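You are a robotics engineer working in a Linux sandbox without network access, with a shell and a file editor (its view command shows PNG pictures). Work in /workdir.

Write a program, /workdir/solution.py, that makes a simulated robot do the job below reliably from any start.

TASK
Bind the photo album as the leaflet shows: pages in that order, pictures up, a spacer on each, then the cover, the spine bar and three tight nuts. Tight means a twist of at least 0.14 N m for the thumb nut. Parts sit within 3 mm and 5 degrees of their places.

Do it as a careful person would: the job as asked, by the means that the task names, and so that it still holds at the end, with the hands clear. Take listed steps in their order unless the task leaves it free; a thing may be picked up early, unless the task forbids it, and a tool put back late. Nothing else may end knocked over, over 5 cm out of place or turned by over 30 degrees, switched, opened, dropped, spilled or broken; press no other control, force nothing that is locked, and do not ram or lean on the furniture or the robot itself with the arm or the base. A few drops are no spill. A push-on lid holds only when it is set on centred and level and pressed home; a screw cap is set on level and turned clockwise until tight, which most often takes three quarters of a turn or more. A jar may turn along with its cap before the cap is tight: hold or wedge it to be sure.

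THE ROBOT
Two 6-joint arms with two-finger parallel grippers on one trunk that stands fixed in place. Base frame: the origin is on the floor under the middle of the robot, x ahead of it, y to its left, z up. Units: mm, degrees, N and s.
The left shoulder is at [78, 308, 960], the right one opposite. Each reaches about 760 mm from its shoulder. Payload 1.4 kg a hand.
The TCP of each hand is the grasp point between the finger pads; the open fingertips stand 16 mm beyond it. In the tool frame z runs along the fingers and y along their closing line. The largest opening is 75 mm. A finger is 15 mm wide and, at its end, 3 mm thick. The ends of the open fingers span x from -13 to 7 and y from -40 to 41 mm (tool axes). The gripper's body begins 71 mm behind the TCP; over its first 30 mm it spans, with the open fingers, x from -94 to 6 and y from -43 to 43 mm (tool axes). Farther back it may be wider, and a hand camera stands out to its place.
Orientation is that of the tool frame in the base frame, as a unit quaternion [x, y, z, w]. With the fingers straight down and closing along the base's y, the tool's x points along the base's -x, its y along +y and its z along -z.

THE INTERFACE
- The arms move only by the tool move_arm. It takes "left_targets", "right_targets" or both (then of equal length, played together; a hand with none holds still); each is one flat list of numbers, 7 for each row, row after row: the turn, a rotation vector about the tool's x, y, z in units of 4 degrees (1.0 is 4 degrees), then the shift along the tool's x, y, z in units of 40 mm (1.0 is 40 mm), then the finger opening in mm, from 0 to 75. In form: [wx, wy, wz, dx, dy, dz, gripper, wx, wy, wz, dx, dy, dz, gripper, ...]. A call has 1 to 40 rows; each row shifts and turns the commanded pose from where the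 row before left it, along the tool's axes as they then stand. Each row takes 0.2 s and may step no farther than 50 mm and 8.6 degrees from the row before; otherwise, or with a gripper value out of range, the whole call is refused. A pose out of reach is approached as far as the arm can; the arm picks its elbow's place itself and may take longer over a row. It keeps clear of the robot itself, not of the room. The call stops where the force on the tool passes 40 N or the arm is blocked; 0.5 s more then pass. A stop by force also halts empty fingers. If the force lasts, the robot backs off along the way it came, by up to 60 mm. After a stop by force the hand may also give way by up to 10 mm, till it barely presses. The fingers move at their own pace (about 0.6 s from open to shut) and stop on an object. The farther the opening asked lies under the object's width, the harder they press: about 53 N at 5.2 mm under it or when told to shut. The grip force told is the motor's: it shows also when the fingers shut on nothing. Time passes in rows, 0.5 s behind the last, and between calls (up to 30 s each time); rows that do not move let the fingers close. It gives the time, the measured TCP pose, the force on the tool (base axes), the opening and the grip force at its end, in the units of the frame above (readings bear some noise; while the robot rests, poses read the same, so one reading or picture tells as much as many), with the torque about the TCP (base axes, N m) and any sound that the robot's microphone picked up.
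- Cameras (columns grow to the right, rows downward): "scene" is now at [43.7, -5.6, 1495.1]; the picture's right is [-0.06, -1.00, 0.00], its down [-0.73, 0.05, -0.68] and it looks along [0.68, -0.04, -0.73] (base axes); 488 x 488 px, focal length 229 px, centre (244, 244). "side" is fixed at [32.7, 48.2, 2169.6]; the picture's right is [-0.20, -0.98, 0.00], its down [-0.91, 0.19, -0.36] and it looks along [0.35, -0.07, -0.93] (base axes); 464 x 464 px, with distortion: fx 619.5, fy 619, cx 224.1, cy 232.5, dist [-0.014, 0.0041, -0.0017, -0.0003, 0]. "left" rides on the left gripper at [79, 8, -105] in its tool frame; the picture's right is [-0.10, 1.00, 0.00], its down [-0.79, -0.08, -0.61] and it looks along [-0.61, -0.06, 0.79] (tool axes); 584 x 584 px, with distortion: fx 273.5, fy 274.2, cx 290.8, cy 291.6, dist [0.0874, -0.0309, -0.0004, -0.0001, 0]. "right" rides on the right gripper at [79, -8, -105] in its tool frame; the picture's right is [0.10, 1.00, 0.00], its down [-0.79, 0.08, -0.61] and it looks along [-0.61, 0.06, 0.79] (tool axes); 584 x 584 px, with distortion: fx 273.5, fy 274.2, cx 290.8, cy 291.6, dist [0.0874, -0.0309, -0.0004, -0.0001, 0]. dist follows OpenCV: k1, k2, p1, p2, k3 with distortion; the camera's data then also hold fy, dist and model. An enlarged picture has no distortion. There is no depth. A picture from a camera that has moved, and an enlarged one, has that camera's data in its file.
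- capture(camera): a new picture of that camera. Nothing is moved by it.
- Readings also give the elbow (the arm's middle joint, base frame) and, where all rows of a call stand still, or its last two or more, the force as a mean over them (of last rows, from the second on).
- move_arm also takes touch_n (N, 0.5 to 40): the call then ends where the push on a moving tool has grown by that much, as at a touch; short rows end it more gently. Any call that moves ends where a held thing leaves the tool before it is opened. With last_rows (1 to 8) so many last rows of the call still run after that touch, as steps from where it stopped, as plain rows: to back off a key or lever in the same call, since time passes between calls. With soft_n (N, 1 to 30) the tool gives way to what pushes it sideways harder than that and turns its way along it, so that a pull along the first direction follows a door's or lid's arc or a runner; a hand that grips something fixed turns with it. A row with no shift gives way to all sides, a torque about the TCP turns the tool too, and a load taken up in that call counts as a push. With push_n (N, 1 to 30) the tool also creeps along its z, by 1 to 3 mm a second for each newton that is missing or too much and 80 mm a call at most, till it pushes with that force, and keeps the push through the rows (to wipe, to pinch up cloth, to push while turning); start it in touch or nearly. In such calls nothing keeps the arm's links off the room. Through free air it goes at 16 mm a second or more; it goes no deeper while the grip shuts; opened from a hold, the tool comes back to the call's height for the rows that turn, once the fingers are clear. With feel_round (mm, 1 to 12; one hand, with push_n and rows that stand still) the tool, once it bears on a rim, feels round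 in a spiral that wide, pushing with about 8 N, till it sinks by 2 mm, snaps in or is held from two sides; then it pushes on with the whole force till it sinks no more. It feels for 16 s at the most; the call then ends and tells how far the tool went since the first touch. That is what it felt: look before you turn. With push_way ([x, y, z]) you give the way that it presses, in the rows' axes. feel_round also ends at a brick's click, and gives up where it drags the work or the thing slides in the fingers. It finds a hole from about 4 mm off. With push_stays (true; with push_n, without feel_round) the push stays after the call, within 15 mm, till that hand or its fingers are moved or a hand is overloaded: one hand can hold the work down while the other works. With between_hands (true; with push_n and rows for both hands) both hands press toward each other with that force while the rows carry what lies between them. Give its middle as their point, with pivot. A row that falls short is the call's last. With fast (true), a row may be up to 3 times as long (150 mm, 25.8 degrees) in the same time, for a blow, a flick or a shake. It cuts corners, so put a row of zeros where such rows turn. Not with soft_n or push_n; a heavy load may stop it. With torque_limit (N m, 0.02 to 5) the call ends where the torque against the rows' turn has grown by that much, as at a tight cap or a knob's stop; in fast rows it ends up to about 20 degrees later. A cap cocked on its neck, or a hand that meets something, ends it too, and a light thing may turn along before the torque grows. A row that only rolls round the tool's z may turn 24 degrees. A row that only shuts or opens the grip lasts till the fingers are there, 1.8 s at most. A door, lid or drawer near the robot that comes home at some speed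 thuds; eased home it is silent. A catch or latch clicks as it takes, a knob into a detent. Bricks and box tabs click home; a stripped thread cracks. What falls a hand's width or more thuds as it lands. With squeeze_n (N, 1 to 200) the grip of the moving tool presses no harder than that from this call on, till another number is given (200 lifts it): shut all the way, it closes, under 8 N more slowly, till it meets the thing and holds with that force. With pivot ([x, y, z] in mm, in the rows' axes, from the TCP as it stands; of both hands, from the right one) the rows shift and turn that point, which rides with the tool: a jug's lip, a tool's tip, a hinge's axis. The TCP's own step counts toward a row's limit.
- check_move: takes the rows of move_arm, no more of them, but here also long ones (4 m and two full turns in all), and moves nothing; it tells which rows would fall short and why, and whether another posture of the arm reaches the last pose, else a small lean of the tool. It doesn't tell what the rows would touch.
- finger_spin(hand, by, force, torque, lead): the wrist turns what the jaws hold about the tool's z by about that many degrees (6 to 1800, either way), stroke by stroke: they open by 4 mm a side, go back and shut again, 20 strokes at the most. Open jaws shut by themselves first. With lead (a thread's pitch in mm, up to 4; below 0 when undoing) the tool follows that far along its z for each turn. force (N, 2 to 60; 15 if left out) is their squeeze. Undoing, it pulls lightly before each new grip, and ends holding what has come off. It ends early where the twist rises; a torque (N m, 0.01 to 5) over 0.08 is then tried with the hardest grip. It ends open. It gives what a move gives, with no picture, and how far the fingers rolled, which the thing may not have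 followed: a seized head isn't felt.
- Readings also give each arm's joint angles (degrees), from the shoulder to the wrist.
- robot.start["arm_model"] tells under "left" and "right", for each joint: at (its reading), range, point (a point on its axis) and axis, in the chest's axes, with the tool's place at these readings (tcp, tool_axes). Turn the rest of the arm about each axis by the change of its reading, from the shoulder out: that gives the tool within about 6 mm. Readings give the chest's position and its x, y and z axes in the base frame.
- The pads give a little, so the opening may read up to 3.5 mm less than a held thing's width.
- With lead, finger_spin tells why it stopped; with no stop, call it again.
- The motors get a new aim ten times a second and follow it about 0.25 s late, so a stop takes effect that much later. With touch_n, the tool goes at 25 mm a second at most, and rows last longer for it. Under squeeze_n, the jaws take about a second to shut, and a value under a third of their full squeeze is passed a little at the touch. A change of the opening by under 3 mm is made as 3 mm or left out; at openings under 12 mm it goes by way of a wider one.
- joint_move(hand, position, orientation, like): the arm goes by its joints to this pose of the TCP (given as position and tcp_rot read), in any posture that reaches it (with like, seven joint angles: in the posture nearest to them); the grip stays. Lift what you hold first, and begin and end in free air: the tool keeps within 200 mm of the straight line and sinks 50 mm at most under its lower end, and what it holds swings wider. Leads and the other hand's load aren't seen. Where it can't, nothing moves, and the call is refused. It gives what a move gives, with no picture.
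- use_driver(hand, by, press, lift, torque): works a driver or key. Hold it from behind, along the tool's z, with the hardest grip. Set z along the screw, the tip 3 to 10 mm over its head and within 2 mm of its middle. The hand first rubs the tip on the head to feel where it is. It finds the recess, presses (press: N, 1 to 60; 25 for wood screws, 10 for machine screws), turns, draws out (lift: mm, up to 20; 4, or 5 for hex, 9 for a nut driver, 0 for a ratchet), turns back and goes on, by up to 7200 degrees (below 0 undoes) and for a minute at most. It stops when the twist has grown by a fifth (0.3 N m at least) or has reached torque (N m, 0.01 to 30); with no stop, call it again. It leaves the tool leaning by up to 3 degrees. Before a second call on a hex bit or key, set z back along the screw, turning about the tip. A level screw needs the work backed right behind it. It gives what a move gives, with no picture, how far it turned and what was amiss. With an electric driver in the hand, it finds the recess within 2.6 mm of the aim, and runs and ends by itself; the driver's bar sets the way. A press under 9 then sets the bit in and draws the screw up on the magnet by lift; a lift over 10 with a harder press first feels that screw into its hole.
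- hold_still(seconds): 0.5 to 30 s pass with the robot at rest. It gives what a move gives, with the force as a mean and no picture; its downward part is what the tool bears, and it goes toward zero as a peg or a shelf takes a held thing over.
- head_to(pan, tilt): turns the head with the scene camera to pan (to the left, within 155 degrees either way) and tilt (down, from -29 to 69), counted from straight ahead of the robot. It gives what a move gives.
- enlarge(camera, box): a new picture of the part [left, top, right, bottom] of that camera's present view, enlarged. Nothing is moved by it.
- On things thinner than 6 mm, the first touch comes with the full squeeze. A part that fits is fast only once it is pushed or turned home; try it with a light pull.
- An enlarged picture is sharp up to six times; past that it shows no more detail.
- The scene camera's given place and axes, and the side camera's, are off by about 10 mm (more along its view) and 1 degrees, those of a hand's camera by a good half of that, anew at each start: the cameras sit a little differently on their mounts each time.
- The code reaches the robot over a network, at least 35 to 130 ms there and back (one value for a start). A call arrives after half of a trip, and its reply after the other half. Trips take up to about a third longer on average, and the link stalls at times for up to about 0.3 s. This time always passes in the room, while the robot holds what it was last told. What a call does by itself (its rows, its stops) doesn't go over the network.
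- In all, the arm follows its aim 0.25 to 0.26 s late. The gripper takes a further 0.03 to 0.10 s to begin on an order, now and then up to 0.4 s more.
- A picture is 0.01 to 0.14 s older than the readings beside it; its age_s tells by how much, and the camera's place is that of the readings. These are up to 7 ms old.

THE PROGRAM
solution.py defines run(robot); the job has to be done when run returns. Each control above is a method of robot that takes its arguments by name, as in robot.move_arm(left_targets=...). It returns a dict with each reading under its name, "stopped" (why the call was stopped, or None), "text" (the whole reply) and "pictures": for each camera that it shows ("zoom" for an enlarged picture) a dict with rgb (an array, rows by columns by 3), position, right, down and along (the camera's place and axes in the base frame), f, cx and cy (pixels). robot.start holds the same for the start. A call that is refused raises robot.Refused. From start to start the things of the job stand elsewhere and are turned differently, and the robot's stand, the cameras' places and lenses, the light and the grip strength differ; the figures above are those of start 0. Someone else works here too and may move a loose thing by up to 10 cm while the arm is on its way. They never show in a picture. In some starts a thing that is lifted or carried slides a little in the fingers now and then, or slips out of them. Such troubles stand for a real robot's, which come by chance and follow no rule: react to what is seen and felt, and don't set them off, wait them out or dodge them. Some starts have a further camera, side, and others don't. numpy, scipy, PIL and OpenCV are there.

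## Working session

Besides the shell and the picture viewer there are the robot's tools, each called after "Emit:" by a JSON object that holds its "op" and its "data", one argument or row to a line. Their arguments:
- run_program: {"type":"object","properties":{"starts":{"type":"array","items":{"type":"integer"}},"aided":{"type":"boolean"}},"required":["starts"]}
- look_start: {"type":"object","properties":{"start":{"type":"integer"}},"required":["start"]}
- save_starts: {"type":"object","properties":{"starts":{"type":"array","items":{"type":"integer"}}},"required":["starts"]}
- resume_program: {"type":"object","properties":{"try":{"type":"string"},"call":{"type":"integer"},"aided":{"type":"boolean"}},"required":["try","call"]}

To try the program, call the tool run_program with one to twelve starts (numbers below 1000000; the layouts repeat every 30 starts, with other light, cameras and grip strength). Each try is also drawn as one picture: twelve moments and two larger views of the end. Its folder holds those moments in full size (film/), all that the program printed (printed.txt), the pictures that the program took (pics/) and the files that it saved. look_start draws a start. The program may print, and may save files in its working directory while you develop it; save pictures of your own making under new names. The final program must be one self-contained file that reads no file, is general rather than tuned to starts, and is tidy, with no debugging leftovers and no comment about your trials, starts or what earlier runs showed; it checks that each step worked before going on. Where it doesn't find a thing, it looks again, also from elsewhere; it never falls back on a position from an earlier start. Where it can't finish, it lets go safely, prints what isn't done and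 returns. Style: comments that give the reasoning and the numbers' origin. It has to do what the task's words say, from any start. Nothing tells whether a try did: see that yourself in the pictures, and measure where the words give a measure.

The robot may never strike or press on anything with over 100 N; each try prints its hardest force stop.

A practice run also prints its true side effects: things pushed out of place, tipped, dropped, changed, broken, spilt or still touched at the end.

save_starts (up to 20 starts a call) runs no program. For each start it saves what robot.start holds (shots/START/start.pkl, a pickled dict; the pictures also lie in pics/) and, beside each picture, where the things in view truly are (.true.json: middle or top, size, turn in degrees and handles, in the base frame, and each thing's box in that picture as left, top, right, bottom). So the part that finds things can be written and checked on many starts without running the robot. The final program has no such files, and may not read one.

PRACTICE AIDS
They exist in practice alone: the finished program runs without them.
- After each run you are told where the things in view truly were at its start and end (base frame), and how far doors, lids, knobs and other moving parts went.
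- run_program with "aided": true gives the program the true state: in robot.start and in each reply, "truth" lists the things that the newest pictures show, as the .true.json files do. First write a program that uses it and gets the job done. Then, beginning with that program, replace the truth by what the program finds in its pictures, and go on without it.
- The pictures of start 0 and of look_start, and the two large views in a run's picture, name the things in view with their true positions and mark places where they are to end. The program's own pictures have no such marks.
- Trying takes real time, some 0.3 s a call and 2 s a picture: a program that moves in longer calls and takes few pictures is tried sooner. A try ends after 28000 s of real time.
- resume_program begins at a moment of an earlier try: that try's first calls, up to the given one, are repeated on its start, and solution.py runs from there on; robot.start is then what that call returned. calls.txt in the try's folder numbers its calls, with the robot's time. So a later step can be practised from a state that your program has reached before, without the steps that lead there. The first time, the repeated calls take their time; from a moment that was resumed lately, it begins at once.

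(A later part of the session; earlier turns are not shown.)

View /workdir/v/m.png

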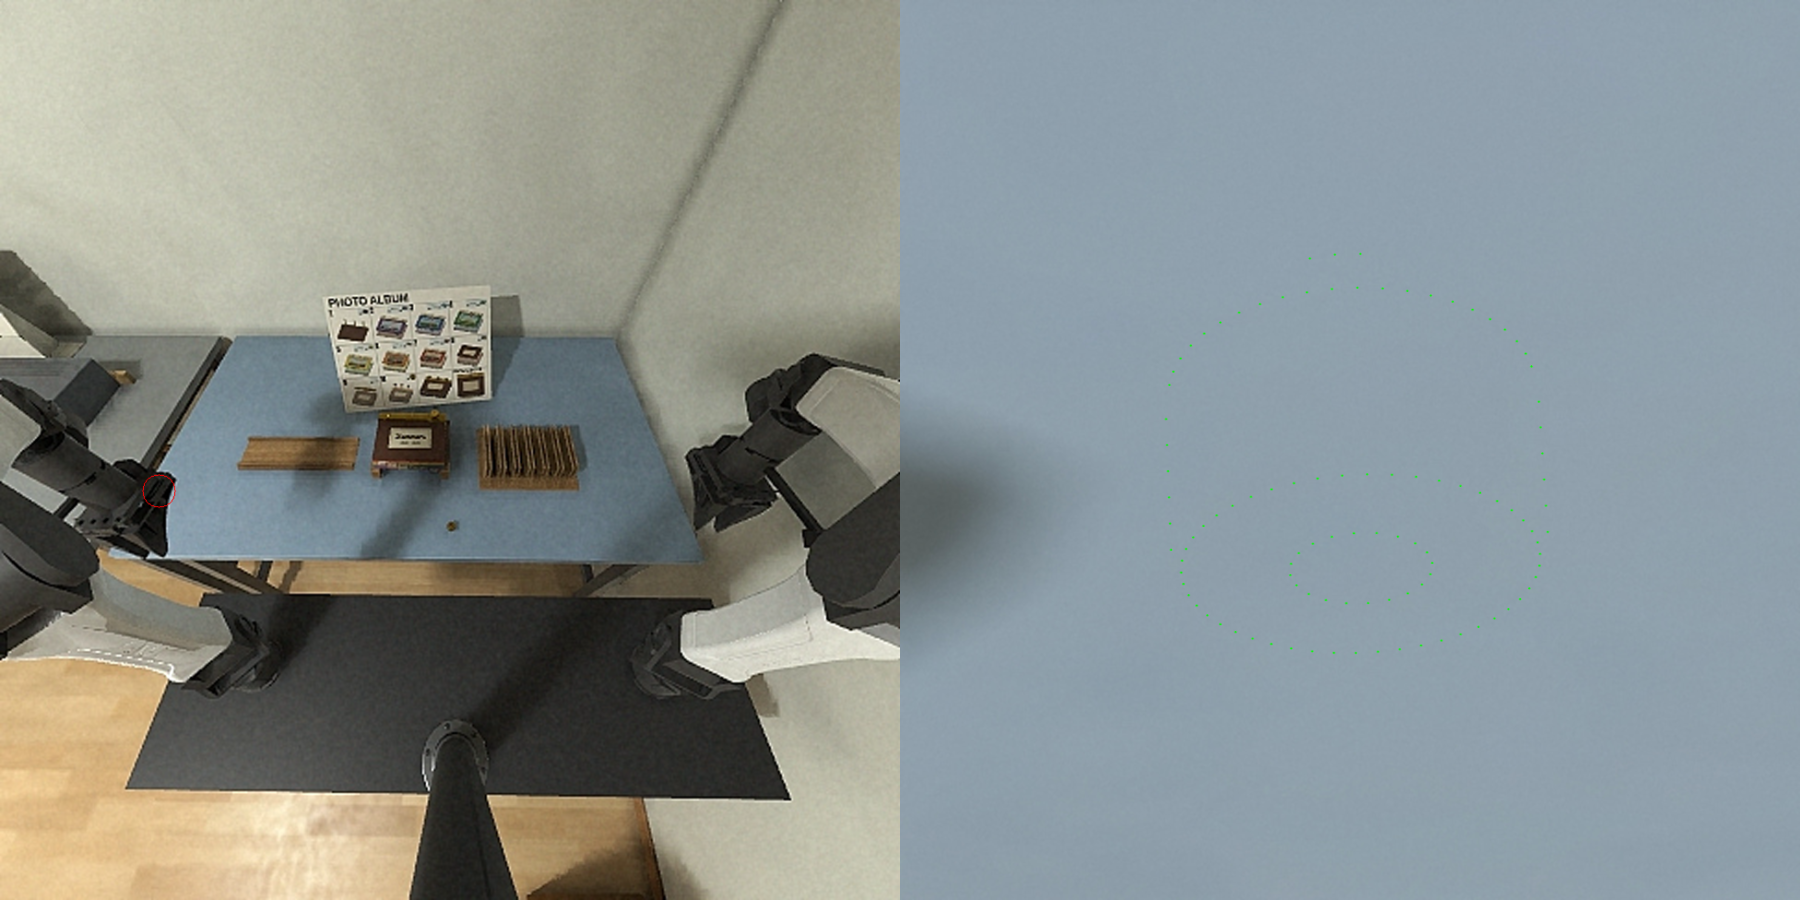

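```bash
cd /workdir; ls; wc -l src/*.py; cat src/h_stack.py
```

```text
am.py
am2.py
ba.py
build.py
chk.py
e1.py
e2.py
e3.py
e4.py
e5.py
e6.py
e7.py
e8.py
e9.py
ed.py
fake.py
fb.py
kin.py
lg
mont.py
nuts_all.pkl
nuts_true.pkl
o1.txt
o2.txt
off.py
pics
poses9.pkl
poses9b.pkl
probe.npy
probe.pkl
runs
sh.py
shots
solution.py
src
src_bak_0508
src_bak_1000
src_bak_1500
src_bak_1700
st.py
st2.py
st3.py
start0
t.py
t2.py
t3.py
t4.py
t5.py
t6.py
t7.py
t8.py
t9.py
v
    14 src/a_head.py
    71 src/b_geom.py
   269 src/c_vision.py
   126 src/d_things.py
    69 src/dev.py
   339 src/e_arm.py
   173 src/f_bench.py
   246 src/g_survey.py
   269 src/h_stack.py
   348 src/i_nuts.py
   102 src/j_run.py
    16 src/x1.py
     7 src/x2.py
    10 src/x3.py
    62 src/x4.py
    34 src/x5.py
    17 src/x6.py
    45 src/x7.py
    10 src/x8.py
   110 src/x_base.py
  2337 total
# ---------------------------------------------------------------- stacking
# The left hand puts all parts on the posts. From the front no hand gets low enough, as the wrist
# would meet the robot's base plate; so it comes from the left and holds a sheet by its side edge.
# The right hand draws each sheet from the rack by its fore-edge and hands it over.

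FORE_EDGE = shift(-121, -50, 2.5) @ turn(z=-26) @ axes(X_AXIS, UP)
SIDEWAYS = axes(X_AXIS, -UP)                    # the left hand on a sheet, but for its place and heading
MEETING = shift(600, 0, 1080) @ turn(z=46)      # in the base frame; both arms are far from their limits


class Way(NamedTuple):
    """How a part goes down the posts: the hand's pose on it, its own slant, and the opening that lets it go."""
    grip: np.ndarray
    slant: np.ndarray
    opening: float
    retreat: np.ndarray      # the hand's last move, in the tool's axes

    def at(self, height):
        """The part's pose with its lowest hole at this height."""
        return shift(z=height - apply(self.slant, POSTS)[:, 2].min()) @ self.slant


def ways(part):
    """The ways to hold a part, the plainest first; a slant spares the arm, but narrows the holes."""
    if part.shape in STRIPS:
        # By the long edges, with the fingertips between the rails. The holes are 1.3 mm wider than the
        # posts, and half of that is left at a slant of 10 degrees for a spacer and of 5 for the bar.
        rolls = [(0, 0), (0, 5), (4, 7), (8, 8), (10, 10)] if part.shape is SPACER else [(0, 0), (5, 1), (10, 2), (13, 3), (15, 4)]
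        return [Way(shift(0, -24, part.thickness + 8) @ turn(z=90) @ turn(x=roll) @ leaning(lean),
                    turn(y=-slant) @ turn(z=180), 33, shift(z=-45)) for roll, slant in rolls for lean in (35, 42)]
    slants = [(0, 2), (4, 2), (4, 3), (6, 3.5)] + [(9, 3.5), (12, 4)] * (part.shape is PAGE)
    return [Way(shift(x, 77, 2.5) @ turn(z=swing) @ SIDEWAYS, turn(x=roll) @ turn(y=tilt), 14, shift(z=-35))
            for tilt, roll in slants for x in (-35, -24) for swing in (-66, -72, -78)]


def best_way(bench, part):
    """The plainest way that keeps the left arm well within its limits and off the things round it."""
    arm = bench.left
    clearance = bench.surroundings(arm, but=[part])

    def merit(way):
        low = way.at(np.clip(bench.height + 12, 25, TIP - 9)) @ way.grip
        q = arm.posture(low)
        postures = [q] + [arm.solve(T, q) for T in (way.at(TIP + 28) @ way.grip, low @ way.retreat)]
        tight = [q]
        if part.shape in STRIPS:
            tight.append(arm.posture(part.T @ way.grip))
            postures += [tight[1], arm.posture(shift(z=50) @ part.T @ way.grip)]
        ease = min(AMPLE, *map(arm.ease, postures))
        return ease if ease < 0 else min(ease, *(clearance(q, way.opening) + 6 for q in tight))

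    way = max(ways(part), key=merit)
    log('way', part.name, way.grip[:3, 3], rotvec(inv(turn(z=90) @ leaning(0))[:3, :3] @ way.grip[:3, :3]) if part.shape in STRIPS else round(heading(way.grip)), rotvec((way.slant @ turn(z=180 * (part.shape in STRIPS)))[:3, :3]), round(merit(way), 1))  # dev
    return way


def grasp(arm, part, grip, approach, squeeze):
    """Brings the open fingers along a straight approach to their place on a part, and shuts them."""
    target = part.T @ grip
    target = shift(z=max(TABLE - apply(target, (4, 0, 16))[2], 0)) @ target      # the fingertips stay over the table
    near = shift(*approach * 0.55) @ target
    arm.line(near)
    arm.home_in(near, within=1.5)
    arm.line(target, step=8)
    arm.home_in(target, within=1.2)
    log('at grasp', offset(target, arm.hand), arm.force)  # dev
    arm.shut(squeeze)
    log('shut', arm.opening, arm.reply[arm.side + '_grip_force'], offset(target, arm.hand), arm.force)  # dev
    if not arm.grips(part):
        raise Trouble(f'the {arm.side} hand has missed the {part.name}')


def fetch(bench, arm, part, grip):
    """Takes a sheet out of the rack, or a strip off the rails."""
    sheet = part.shape not in STRIPS
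    approach = -50 * (part.T @ grip)[:3, 2] if sheet else 50 * UP
    arm.grip = 26.0 if sheet else 37.0      # well clear of the part and of its neighbours
    neighbours = [other for other in bench.parts if other not in bench.stack and gap(other.T, part.T)[0] < 100]
    bench.travel(arm, shift(*approach) @ part.T @ grip)
    view = bench.look(arm, part.skin, margin=40)
    bench.locate([view], neighbours, arm.doubt() + doubt(0.5, 3), centre=arm.hand[:3, 3], rounds=2)
    if bench.locate([view], [part], doubt(0.4, 1), wider=doubt(2, 5)) < (0.22 if sheet else 0.45):
        raise Trouble(f'the {part.name} is not where it was')
    # A sheet hangs far out of the fingers and needs their full grip; a strip of card would buckle under it.
    grasp(arm, part, grip, approach, 200 if sheet else 15)
    arm.take(part)
    if sheet:
        # Up past the dividers, then swung forward in its own plane till it is over the other sheets' tabs.
        swung = part.T @ motion(np.r_[0, 0, -40, 0, 0, 0], grip[:3, 3])
        rise = PAGE_TOPS + 35 - apply(swung, part.shape.skin())[:, 2].min()
        arm.line(shift(-30, 0, 70) @ arm.hand, shift(-60, 0, rise) @ swung @ inv(part.in_hand), step=10)
    else:
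        arm.line(shift(*approach) @ arm.hand, step=10)
    log('lifted', arm.opening, arm.force)  # dev


def hand_over(bench, part):
    """Passes a sheet from the right hand to the left one, each finding it in a picture first."""
    giver, taker, grip = bench.right, bench.left, part.way.grip
    bench.travel(giver, giver.base @ MEETING @ inv(part.in_hand))
    scene = bench.look(points=part.skin, margin=30)
    bench.locate([scene], [part], giver.doubt() + doubt((1, 1, 3), 3), giver.hand[:3, 3], rounds=3, wider=doubt((4, 4, 12), 14))
    approach = -50 * (part.T @ grip)[:3, 2]
    taker.grip = 30.0
    bench.travel(taker, shift(*approach) @ part.T @ grip)
    giver.refresh()
    own = bench.look(taker, part.skin, margin=10)
    if bench.locate([own], [part], taker.doubt() + doubt(0.4, 2), taker.hand[:3, 3], rounds=2, wider=doubt(2, 10)) < SEEN:
        raise Trouble(f'the left camera does not make out the {part.name}')
    grasp(taker, part, grip, approach, 200)
    taker.take(part)
    giver.open(30)
    taker.refresh()
    giver.line(giver.hand @ shift(z=-50))
    bench.park(giver)


def measure(bench, arm, degrees, mm):
    """Measures the held part against the jig, with the hand's camera and the head's at once."""
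    part = arm.held
    if part.shape in STRIPS:
        spread, wider = doubt(degrees, mm), doubt(4 * degrees, 4 * mm)
    else:
        # The pads fix a sheet's plane within 0.3 mm and 0.3 degrees; it can only have slid and turned in that.
        grip = inv(part.in_hand)
        part.in_hand = inv(shift(*grip[:2, 3], 2.7) @ turn(z=heading(grip @ inv(SIDEWAYS))) @ SIDEWAYS)
        spread, wider = (doubt((0.3, 0.3, k * degrees), (k * mm, k * mm, 0.35), part.T) for k in (1, 4))
    own = bench.look(arm, np.vstack([JIG.skin(), part.skin]), margin=5)
    bench.fix(arm, own)
    scene = bench.look(points=part.skin, margin=25)
    if bench.locate([own, scene], [part], spread, arm.hand[:3, 3], rounds=2, wider=wider) < SEEN:
        raise Trouble(f'the {part.name} cannot be made out in the hand')


def on_posts(part):
    """Whether all three holes are round posts, below their chamfers."""
    holes = apply(part.T, POSTS)
    return -5 < holes[:, 2].max() < TIP - 2.5 and cdist(holes[:, :2], POSTS[:, :2]).min(1).max() < 3.5


def work_in(arm, part):
    """Bears lightly on the posts' tips and steers the holes over them until all three have sunk in.

    The arm gives about 4 mm to a newton, so an aim 5 mm too deep is a light push, under which the
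    part still slides on the tips. The aim wanders a little, as the measurement may be 0.5 mm off."""
    push = np.zeros(6)
    arm.rebase()
    for k in range(16):
        heights = apply(part.T, POSTS)[:, 2]
        log('   in', k, offset(part.way.at(heights.min()), part.T), heights, arm.force)  # dev
        if heights.max() < TIP - 4:
            return
        place = part.way.at(min(heights.min(), TIP) - 5)
        wander = 0.25 * np.sqrt(k) * np.array([0, 0, 0, np.cos(2.4 * k), np.sin(2.4 * k), 0])
        if k:
            push += (offset(part.T, place) + wander) * (0, 0, 0.7, 0.9, 0.9, 0)
            push = np.clip(push, -8, 8) * (1, 1, 0.9, 1, 1, 1)
        arm.line(motion(push, place[:3, 3]) @ place @ inv(part.in_hand), step=20)


def thread(bench, part):
    """Brings the part in the left hand down over the posts and lets it go."""
    arm, way = bench.left, part.way

    def hand(height):
        return way.at(height) @ inv(part.in_hand)

    def report(tag):  # dev
        log(tag, 'holes', (apply(part.T, POSTS) - apply(way.at(0), POSTS) * (1, 1, 0)).ravel(), 'F', arm.force, 'q', arm.q.round(), 'open', arm.opening)  # dev

    bench.travel(arm, hand(TIP + 28))
    measure(bench, arm, 1.5, 3)
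    report('high')  # dev
    for _ in range(3):
        # On a steady way down no joint turns back, so their friction keeps its sense.
        for height in (16, 8):
            arm.rebase()
            arm.line(hand(TIP + height), step=20)
        measure(bench, arm, 0.4, 1)
        report('hover')  # dev
        if apply(part.T, POSTS)[:, 2].min() > TIP + 5:
            arm.rebase()
            arm.line(hand(TIP + 3), step=20)
        work_in(arm, part)
        measure(bench, arm, 1, 2)
        report('seen')  # dev
        if on_posts(part):
            break
        arm.line(shift(z=20) @ arm.hand, hand(TIP + 25), step=6)
    else:
        raise Trouble(f'the {part.name} does not go on the posts')
    # The part is let go as low as the fingers and the arm allow, and slides down the rest.
    clearance, height = bench.surroundings(arm, but=[part]), apply(part.T, POSTS)[:, 2].min()
    while height > bench.height + 4:
        q = arm.solve(hand(height - 2))
        if min(arm.margin(q), arm.margin(arm.solve(hand(height - 2) @ way.retreat))) < 2 or clearance(q, way.opening) < 2:
            break
        height -= 2
    arm.line(hand(height), step=7)
    report('low %d' % height)  # dev
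    arm.open(way.opening)
    part.T = shift(z=bench.height)
    arm.line(arm.hand @ way.retreat, step=8)


def press_home(bench, part):
    """Pushes a part that hangs on the posts down, with the shut fingers between the posts on its high side."""
    spot = max(apply(part.T, POSTS[::2] / 2 + part.thickness * UP), key=lambda point: point[2])
    reach = best_reach(bench, bench.arms, part, spot, [SCREWING])
    if reach.merit < 0:
        raise Trouble(f'the {part.name} hangs on the posts')
    arm = reach.arm
    arm.grip = 0.0
    bench.travel(arm, reach.posture)
    bench.fix(arm, bench.look(arm, JIG.skin()))
    for height in (spot[2] + 10, bench.height - 12, spot[2] + 45):      # 12 mm too deep is a push of about 3 N
        arm.line(shift(*spot[:2], height) @ turn(z=reach.angle) @ SCREWING, step=6)
    bench.park(arm)


def spine_colours(bench, height):
    """What the head sees on this level of the spine, beside and between the posts."""
    points = [(x, s * y, height) for x in (-7, 6) for y in (14, 29, 44, 70, 78) for s in (-1, 1)]
    view = bench.look(points=points)
    return sample(view.log, view.px(points))


def see_home(bench, part):
    """Makes sure that the part lies flat on the stack, and counts it to that."""
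    for margin in (25, 40, 15):
        part.T = shift(z=bench.height)
        view, spread = bench.look(points=part.skin, margin=margin), doubt((2, 2, 0.4), (0.4, 0.4, 4))
        if bench.locate([view], [part], spread, part.T[:3, 3], rounds=2, wider=16 * spread) < 0.4:
            continue
        log('placed', part.name, apply(part.T, POSTS)[:, 2] - bench.height)  # dev
        # From above, heights are measured within 4 mm; a part jams only with one end 10 mm high or more.
        if apply(part.T, POSTS)[:, 2].max() > bench.height + 6:
            press_home(bench, part)
            continue
        # The outline could be that of the part beneath; but each part changes the spine's colour by 0.6 or more.
        change = np.linalg.norm(spine_colours(bench, bench.height + part.thickness) - part.beneath, axis=1)
        log('  change', np.percentile(change, 15))  # dev
        if np.percentile(change, 15) > 0.35:
            part.T = shift(z=bench.height)
            return bench.stack.append(part)
    part.T = part.home
    raise Trouble(f'the {part.name} does not lie on the stack')


def stack(bench, part, again):
    """Puts a part on the posts; after a mishap it goes on from wherever the part then is."""
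    left, right = bench.arms
    if not again:
        part.beneath = spine_colours(bench, bench.height)
    if part not in (left.held, right.held) and not on_posts(part):
        if again:
            seek_part(bench, part)
        part.way = best_way(bench, part)
        if part.shape in STRIPS:
            fetch(bench, left, part, part.way.grip)
        else:
            fetch(bench, right, part, FORE_EDGE)
    if right.held:
        hand_over(bench, part)
    if left.held:
        thread(bench, part)
    bench.park(left)
    see_home(bench, part)
```

```bash
cd /workdir; cat src/g_survey.py src/j_run.py
```

```text
# ---------------------------------------------------------------- the survey

def find_jig(bench, pan, tilt):
    """Turns the head and founds the world's frame on the jig; tells whether it was found."""
    bench.robot.head_to(pan=pan, tilt=tilt)
    camera, claimed = bench.cameras['scene'], camera_pose(bench.robot.capture(camera='scene')['pictures']['scene'])
    tiles = [camera.view(claimed, (410, y, 750), 270) for y in (-360, 40, 440)]
    pattern = flat_pattern(((-130, 11.5), (-85.5, 85.5)), ((-137, 20.6), (-94.6, 94.6)))
    # The jig's top is sought on several levels round that of a work table, 780 mm over the floor.
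    found = [search(tiles, pattern, z, (250, -350), (750, 350), np.arange(-20, 21, 2.0))[0] for z in range(740, 821, 20)]
    head = inv(max(found, key=lambda item: item[0])[1]) @ claimed
    view = camera.view(head, JIG.skin())
    fit = align([view], [(JIG, np.eye(4))], (-60, 0, 0), doubt(1.2, (12, 6, 15)), rounds=2)
    log('jig', [round(float(f[0]), 2) for f in found], round(fit.quality, 2))  # dev
    if fit.quality < 0.55:
        return False
    bench.head = inv(fit.move) @ head
    # The robot stands level as the jig does; only the camera's claimed place and heading are used.
    base = pose(p=bench.head[:3, 3]) @ turn(z=heading(bench.head @ inv(claimed))) @ pose(p=-claimed[:3, 3])
    for arm in bench.arms:
        arm.base = base
    bench.fixtures = {name: Part(name, shape, T) for name, shape, T in (
        ('jig', JIG, np.eye(4)), ('room', ROOM, np.eye(4)), ('trunk', TRUNK, base))}
    return True


def table_views(bench):
    return [bench.look(points=apply(bench.left.base, (410, y, 750)), margin=270) for y in (-360, 40, 440)]


def tint(view, points):
    """The mean colour of a view at these points, on a logarithmic scale."""
    return np.median(sample(view.log, view.px(points)), axis=0)


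def strip_poses(tiles, levels, low, high, headings):
    """The poses of the upper faces of all that looks like a strip on these levels, the most like one first."""
    def pierced(T):      # the gaps between the strips have their outline too, but no holes
        view = max(tiles, key=lambda view: -abs(view.px(T[:3, 3]) - view.size / 2).max())
        holes = apply(T, POSTS)
        return np.linalg.norm(tint(view, holes) - tint(view, np.vstack([holes + d * T[:3, 1] for d in (-8, 8)])))

    pattern, poses = flat_pattern(((-11, 11), (-85, 85))), []
    found = [item for z in levels for item in search(tiles, pattern, z, low, high, headings)[:30]]
    for _, T in sorted(found, key=lambda item: -item[0] * min(pierced(item[1]), 0.5)):
        if all(gap(T, other)[0] > 30 for other in poses):
            poses.append(T)
    return poses


def find_strips(bench, tiles):
    """The six spacers and the spine bar on their rails, or None."""
    poses = strip_poses(tiles, [RAILS + 3], (-300, 100), (150, 650), np.arange(-120, -59, 2.0))[:7]
    strips = [Part('spacer', SPACER, T @ shift(z=-3)) for T in sorted(poses, key=lambda T: T[1, 3])]
    view = bench.look(points=np.vstack([strip.skin for strip in strips]))
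    # Brass is far poorer in blue than the spacers' card.
    bar = max(strips, key=lambda strip: tint(view, apply(strip.T, POSTS / 2 + (5, 0, 3))) @ (1, 0, -1))
    bar.name, bar.shape = 'spine bar', BAR
    if len(strips) < 7 or min(bench.locate([view], [strip], doubt((0.1, 0.1, 1), (2, 2, 0.2))) for strip in strips) < 0.4:
        return None
    middle = np.mean([strip.middle for strip in strips], 0)
    bench.fixtures['rails'] = Part('rails', STRIP_RACK, shift(*middle[:2]) @ turn(z=heading(bar.T) + 90))
    return strips


def find_sheets(bench, tiles):
    """The seven sheets that stand in their rack, each with the colour of its upper edge, or None."""
    slots = [shift(y=k * SLOT_PITCH) for k in range(-3, 4)]
    comb = flat_pattern(*[((-85, 85), (slot[1, 3] - 2.5, slot[1, 3] + 2.5)) for slot in slots])
    found = search(tiles, comb, PAGE_TOPS, (-300, -600), (150, -100), np.arange(-30, 31, 2.0))
    view = bench.look(points=apply(found[0][1], PAGE_RACK.skin() * (1, 1.3, 1) + (0, 0, 50)), margin=40)
    # The comb fits nearly as well one slot aside, but then one of its sheets is not there.
    racks = []
    for _, T in found[:3]:
        bench.parts = [Part('page', PAGE, T @ slot @ STANDING) for slot in slots]
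        bench.locate([view], bench.parts, doubt((0.3, 0.3, 1), (3, 3, 0.5)))
        qualities = [bench.locate([view], [sheet], doubt((1, 0.1, 0.3), (1, 1, 0.2))) for sheet in bench.parts]
        racks.append((min(qualities), T, bench.parts))
    quality, rack, sheets = max(racks, key=lambda item: item[0])
    if quality < 0.35:
        return None
    bench.fixtures['rack'] = Part('rack', PAGE_RACK, rack)
    for sheet in sheets:
        sheet.colour = tint(view, apply(sheet.T, np.linspace((-126, -80, 5), (-126, 80, 5), 40)))
    cover = min(sheets, key=lambda sheet: sheet.colour.mean())
    cover.name, cover.shape = 'cover', COVER
    log([(s.name, s.colour) for s in sheets])  # dev
    dump('rack', view, [s.thing for s in sheets])  # dev
    return sheets


def find_nuts(bench, tiles):
    """All that looks like a nut on the table, the most like one first."""
    X = level(TABLE + 10, (-334, -600), (150, 620), 2.0)
    image, shown = redraw(tiles, X)
    shown &= ~ndimage.binary_dilation([hidden(row, tiles[0].eye, tiles[0].screens, tiles[0].balls) for row in X])
    # In green less blue, wood lies 0.5 over the table and brass, even in the shade, 0.7 to 1.5.
    yellow = image @ (0, 1, -1)
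    brass = np.clip((yellow - np.median(yellow[shown])) / 0.4 - 1, 0, 1) * shown
    score = ndimage.gaussian_filter(brass, 2.5) - 2 * ndimage.gaussian_filter(brass, 10)
    peaks = np.argwhere((score == ndimage.maximum_filter(score, 9)) & (score > 0.15))
    log('nuts', [(X[tuple(p)][:2], round(score[tuple(p)], 2)) for p in sorted(peaks, key=lambda p: -score[tuple(p)])])  # dev
    return [Part('nut', NUT, shift(*X[i, j, :2], TABLE)) for i, j in sorted(peaks, key=lambda p: -score[tuple(p)])]


def read_leaflet(bench, pages):
    """The pages in the order of the leaflet's steps, or None."""
    def on_panels(*points):
        return PANELS[:, None] + np.c_[points, np.zeros(len(points))]

    drawn, blank = on_panels((25, 40), (50, 48), (75, 38), (50, 22)), on_panels((5, 55), (8, 10), (95, 10), (96, 60))
    view = bench.look(points=[(x, y, z) for x, z in ((40, TABLE), (380, 230)) for y in (-380, 380)], margin=0)
    light = cv2.GaussianBlur(view.log.mean(2), (0, 0), 1.5)
    # The leaflet stands where each of its twelve drawings is darker than the paper round it.
    places = np.array(list(itertools.product(range(30, 300, 6), range(-250, 251, 6), [TABLE + 2])))
    found = []
    for angle in range(-30, 31, 2):
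        dark, bright = (sample(light, view.px(apply(turn(z=angle) @ PROPPED, points) + places[:, None, None]))
                        for points in (drawn, blank))
        score = np.tanh(3 * (bright.min(2) - dark.mean(2))).mean(1)
        found.append((score.max(), shift(*places[score.argmax()]) @ turn(z=angle) @ PROPPED))
    score, T = max(found, key=lambda item: item[0])
    leaflet = bench.fixtures['leaflet'] = Part('leaflet', LEAFLET, T)
    view = bench.look(points=apply(T, LEAFLET.skin()))
    if score < 0.5 or bench.locate([view], [leaflet], doubt((0.2, 0.5, 1.5), (4, 4, 0.5)), rounds=2) < 0.4:
        return None
    # Steps 2 to 7 each add a page, whose colour shows left and right of its photo.
    rims = on_panels(*np.linspace((17.5, 38), (25, 49.5), 8), *np.linspace((75, 33), (82, 44), 8))
    printed = [tint(view, apply(leaflet.T, rims[k])) - tint(view, apply(leaflet.T, blank[k])) for k in range(1, 7)]

    def hues(colours):      # free of brightness and of the light's own colour
        colours = np.array(colours) - np.mean(colours, axis=0)
        colours -= colours.mean(1, keepdims=True)
        return colours / colours.std()

    misfit = cdist(hues(printed), hues([page.colour for page in pages]))
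    steps, order = linear_sum_assignment(misfit ** 2)
    log('leaflet', round(score, 2), leaflet.T[:3, 3], round(heading(leaflet.T)) + 90, order, misfit[steps, order], np.sort(misfit, 1)[:, 1])  # dev
    return [pages[k] for k in order] if misfit[steps, order].max() < 1 else None


def clear_view(bench):
    """Parks each arm as far aside as the room allows, and gives the views of the table."""
    for arm in bench.arms:
        clearance = bench.surroundings(arm)
        arm.parked = max((aside(swing) for swing in range(45, 19, -5)), key=lambda q: min(clearance(q, 75), 45))
        bench.park(arm)
    return table_views(bench)


def survey(bench):
    """Finds the jig and the parts, and gives these in the order in which they go on the posts."""
    for arm in bench.arms:
        arm.follow([arm.parked])
    for pan, tilt in ((0, 55), (12, 48), (-12, 60)):
        bench.parts = []
        tiles = find_jig(bench, pan, tilt) and clear_view(bench)
        strips = tiles and find_strips(bench, tiles)
        sheets = strips and find_sheets(bench, tiles)
        pages = sheets and read_leaflet(bench, [sheet for sheet in sheets if sheet.shape is PAGE])
        if pages:
            bench.parts = strips + sheets
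            spacers = [strip for strip in strips if strip.shape is SPACER]
            last = [part for shape in (COVER, BAR) for part in bench.parts if part.shape is shape]
            return [*itertools.chain(*zip(pages, spacers)), *last]
    raise Trouble('the jig, the parts or the leaflet cannot be made out')


def seat_camera(bench, arm):
    """Measures by the outline of its own fingers how the camera sits on the hand; tells whether it could."""
    view = bench.look(arm, apply(arm.hand, (0, 0, -10)), margin=55)
    view.T, view.screens, view.balls = arm.mount, [], view.balls[:0]
    fit = align([view], [(finger_shape(arm.opening), np.eye(4))], arm.mount[:3, 3], doubt(0.6, 6), rounds=2)
    log('mount', arm.side, round(fit.quality, 2), offset(arm.mount, inv(fit.move) @ arm.mount))  # dev
    dump('fingers', view, [(finger_shape(arm.opening), fit.move)])  # dev
    if fit.quality > 0.5:
        arm.mount = inv(fit.move) @ arm.mount
    return fit.quality > 0.5


def calibrate(bench, arm):
    """Begins to learn the arm's errors, by looking at the jig from three sides."""
    high = [(35, 30, (-140, 70, 190)), (30, 35, (-110, 70, 200)), (35, 10, (-140, 10, 180))]
    low = [(35, 60, (-60, 110, 130)), (40, 25, (-150, 40, 110)), (40, 40, (-130, 90, 120))]
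    seated, fixes = False, 0
    while fixes < 3:
        # Before its first fix the hand may be 40 mm off: it stays high, and the picture is not enlarged.
        viewpoints = low if fixes else high
        if not viewpoints:
            raise Trouble(f'the {arm.side} camera does not make out its fingers and the jig')
        lean, swing, (x, y, z) = viewpoints.pop(0)
        q = arm.posture(shift(x, y * arm.sign, z) @ turn(z=-swing * arm.sign) @ leaning(lean))
        if arm.margin(q) > 2:
            bench.travel(arm, q)
            seated = seated or seat_camera(bench, arm)
            if seated and (fixes or bench.fix(arm, bench.look(arm), trust=0.15)):
                fixes += bench.fix(arm, bench.look(arm, JIG.skin(), margin=20))
    bench.park(arm)


def spot_nuts(bench, views, arm=None):
    """Adds to the parts what looks like a nut in these views and still does so when it is enlarged."""
    for nut in find_nuts(bench, views)[:6]:
        known = [part for part in bench.parts if part.shape is NUT]
        if len(known) < 3 and all(gap(nut.T, other.T)[0] > 18 for other in known):
            view = bench.look(arm, nut.middle, margin=30)
            if bench.locate([view], [nut], doubt(0.01, (3, 3, 0.1)), rounds=2) > 0.35:
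                bench.parts.append(nut)
    return sum(part.shape is NUT for part in bench.parts)


def seek_nuts(bench):
    """Finds the loose nuts anew; the hands look where the head cannot, as under the album."""
    bench.parts = [part for part in bench.parts if part not in bench.loose_nuts]
    found = spot_nuts(bench, table_views(bench))
    for arm, lean, swing, at in ((bench.left, 35, -20, (-165, 20, 25)), (bench.right, 35, 20, (-165, -20, 25)),
                                 (bench.left, 45, -60, (20, 110, 110))):
        hand = shift(*at) @ turn(z=swing) @ leaning(lean)
        if found < 3 and arm.margin(arm.posture(hand)) > 0:
            bench.travel(arm, hand)
            view = bench.look(arm)
            bench.fix(arm, view)
            found = spot_nuts(bench, [view], arm)
            bench.park(arm)
    log('NUTS', [part.T[:3, 3] for part in bench.parts if part.shape is NUT])  # dev
    if found < 3:
        raise Trouble(f'only {found} of the three nuts can be found')


def seek_part(bench, part):
    """Finds a part anew: a sheet in its slot, a strip anywhere on the rails, on the table or aslant between them."""
    poses = [part.home]
    if part.shape in STRIPS:
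        others = np.vstack([apply(other.T, POSTS)[:, :2] for other in bench.parts if other.shape in STRIPS and other is not part])
        found = strip_poses(table_views(bench), [(RAILS + TABLE) / 2 + part.thickness], (-334, -600), (200, 650), np.arange(-180, 0, 2.0))
        poses = [T @ shift(z=-part.thickness) for T in found if cdist(apply(T, POSTS)[:, :2], others).min(1).max() > 22][:6]
    fits = [(0.0, part.home)]
    for T in poses:
        view = bench.look(points=apply(T, part.shape.skin()), margin=40)
        for slant in (0, -7, 7) if part.shape in STRIPS else (0,):
            part.T = T @ turn(x=slant)
            fits.append((bench.locate([view], [part], doubt((3, 3, 2), (4, 6, 4), T), rounds=3), part.T))
    quality, part.T = max(fits, key=lambda fit: fit[0])
    if quality < 0.55:
        part.T = part.home
        raise Trouble(f'the {part.name} cannot be found where a hand could take it')
# ---------------------------------------------------------------- the job

def back_off(bench, arm):
    """Draws a hand out from among the things: a load straight up, and empty fingers the way they came."""
    if not arm.held:
        arm.open(max(arm.opening, 26 if arm.opening < 10 else ASTRIDE))
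    clearance, way = bench.surroundings(arm), UP if arm.held else -arm.hand[:3, 2]
    for _ in range(8):
        farther = shift(*20 * way) @ arm.hand
        if clearance(arm.goal) > 20 or arm.margin(arm.solve(farther)) < 1:
            break
        arm.line(farther, step=8)


def lay_down(bench, arm):
    """Lays what a hand holds on a free part of the table, as flat as the arm allows."""
    part, clearance = arm.held, bench.surroundings(arm)
    grip = inv(part.in_hand)
    level_axis = unit(np.cross(UP, grip[:3, 2]))
    for tilt, x, y, angle in itertools.product((0, 25, 45), (-240, -290, -190), range(-150, 301, 75), range(-180, 180, 30)):
        T = turn(z=angle) @ turn(*tilt * level_axis)
        T = shift(x, y) @ shift(*-apply(T, part.shape.skin()).mean(0) * (1, 1, 0)) @ T
        lowest = apply(T, np.vstack([part.shape.skin(), apply(grip, (4, 0, 16))]))[:, 2].min()
        hand = shift(z=TABLE + 4 - lowest) @ T @ grip
        q = arm.posture(hand)
        if arm.margin(q) > 3 and clearance(q) > 0 and arm.trace([shift(z=40) @ hand], q):
            bench.travel(arm, arm.solve(shift(z=40) @ hand, q))
            arm.line(shift(z=-4) @ hand, step=8)
            break
    arm.open(arm.opening + 10)
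    back_off(bench, arm)


def withdraw(bench, keep=()):
    """After a mishap: draws the hands clear and parks them; a hand with a part of a shape to keep only backs off."""
    for arm in sorted(bench.arms, key=lambda arm: arm.held is not None):
        if arm.held in bench.mounted.values():
            arm.held = None
        if abs(arm.goal - arm.parked).max() > 1 or arm.held:
            back_off(bench, arm)
        if arm.held and arm.held.shape not in keep:
            lay_down(bench, arm)
        if not arm.held:
            bench.park(arm)


def persist(bench, step):
    """Does step(again); after a mishap the hands draw back and it is taken up again, three times at most."""
    for attempt in range(4):
        try:
            if attempt:
                withdraw(bench, keep=(PAGE, COVER, *STRIPS))
            return step(attempt > 0)
        except Trouble as trouble:
            log('TROUBLE', traceback.format_exc())  # dev
            dump('trouble', bench.look())  # dev
            if attempt == 3:
                raise
            print(f'Trying again: {trouble}.')


def bind(bench, to_do):
    """Does the job, and strikes from the list what is done."""
    order = survey(bench)
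    to_do[:1] = [f'{part.name} ({k + 1} of {len(order)} parts)' for k, part in enumerate(order)]
    for arm in bench.arms:
        persist(bench, lambda again: calibrate(bench, arm))
    checkpoint('ready', bench, order)  # dev
    try:
        persist(bench, lambda again: clear_nuts(bench))
    except Trouble as trouble:
        print(f'Going on, though {trouble}.')
        withdraw(bench)
    checkpoint('p0', bench, order)  # dev
    for part in order:
        log('=== PART', len(bench.stack), part.name, 'clock', bench.left.reply['clock'], 'call', _CALLS[0])  # dev
        persist(bench, functools.partial(stack, bench, part))
        checkpoint('p%d' % len(bench.stack), bench, order)  # dev
        to_do.pop(0)
    bench.fixtures['tabs'] = Part('tabs', TABS, np.eye(4))
    bench.marks = {k: Part('post', POST_END, shift(*post + bench.height * UP)) for k, post in enumerate(POSTS)}
    # As each nut presses the stack together further, all are tried once more at the end.
    for k in (0, 1, 2, 0, 1, 2):
        log('=== NUT', k, 'clock', bench.left.reply['clock'], 'call', _CALLS[0])  # dev
        persist(bench, functools.partial(fasten, bench, k))
        checkpoint('n%d' % (7 - len(to_do)), bench, order)  # dev
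        to_do.pop(0)
    verify(bench)  # dev
    dump('end', bench.look(points=JIG.skin(), margin=30), [p.thing for p in bench.mounted.values()])  # dev


def run(robot):
    bench = Bench(robot)
    to_do = ['all parts', *(f'{what} the {which} nut' for what in ('screwing on', 'checking') for which in ('right', 'middle', 'left'))]
    try:
        bind(bench, to_do)
        print('The album is bound.')
    except (Trouble, robot.Refused) as trouble:
        print(f'Giving up, as {trouble}. Not done: {", ".join(to_do)}.')
        if bench.fixtures:
            with contextlib.suppress(Trouble):
                withdraw(bench)
```

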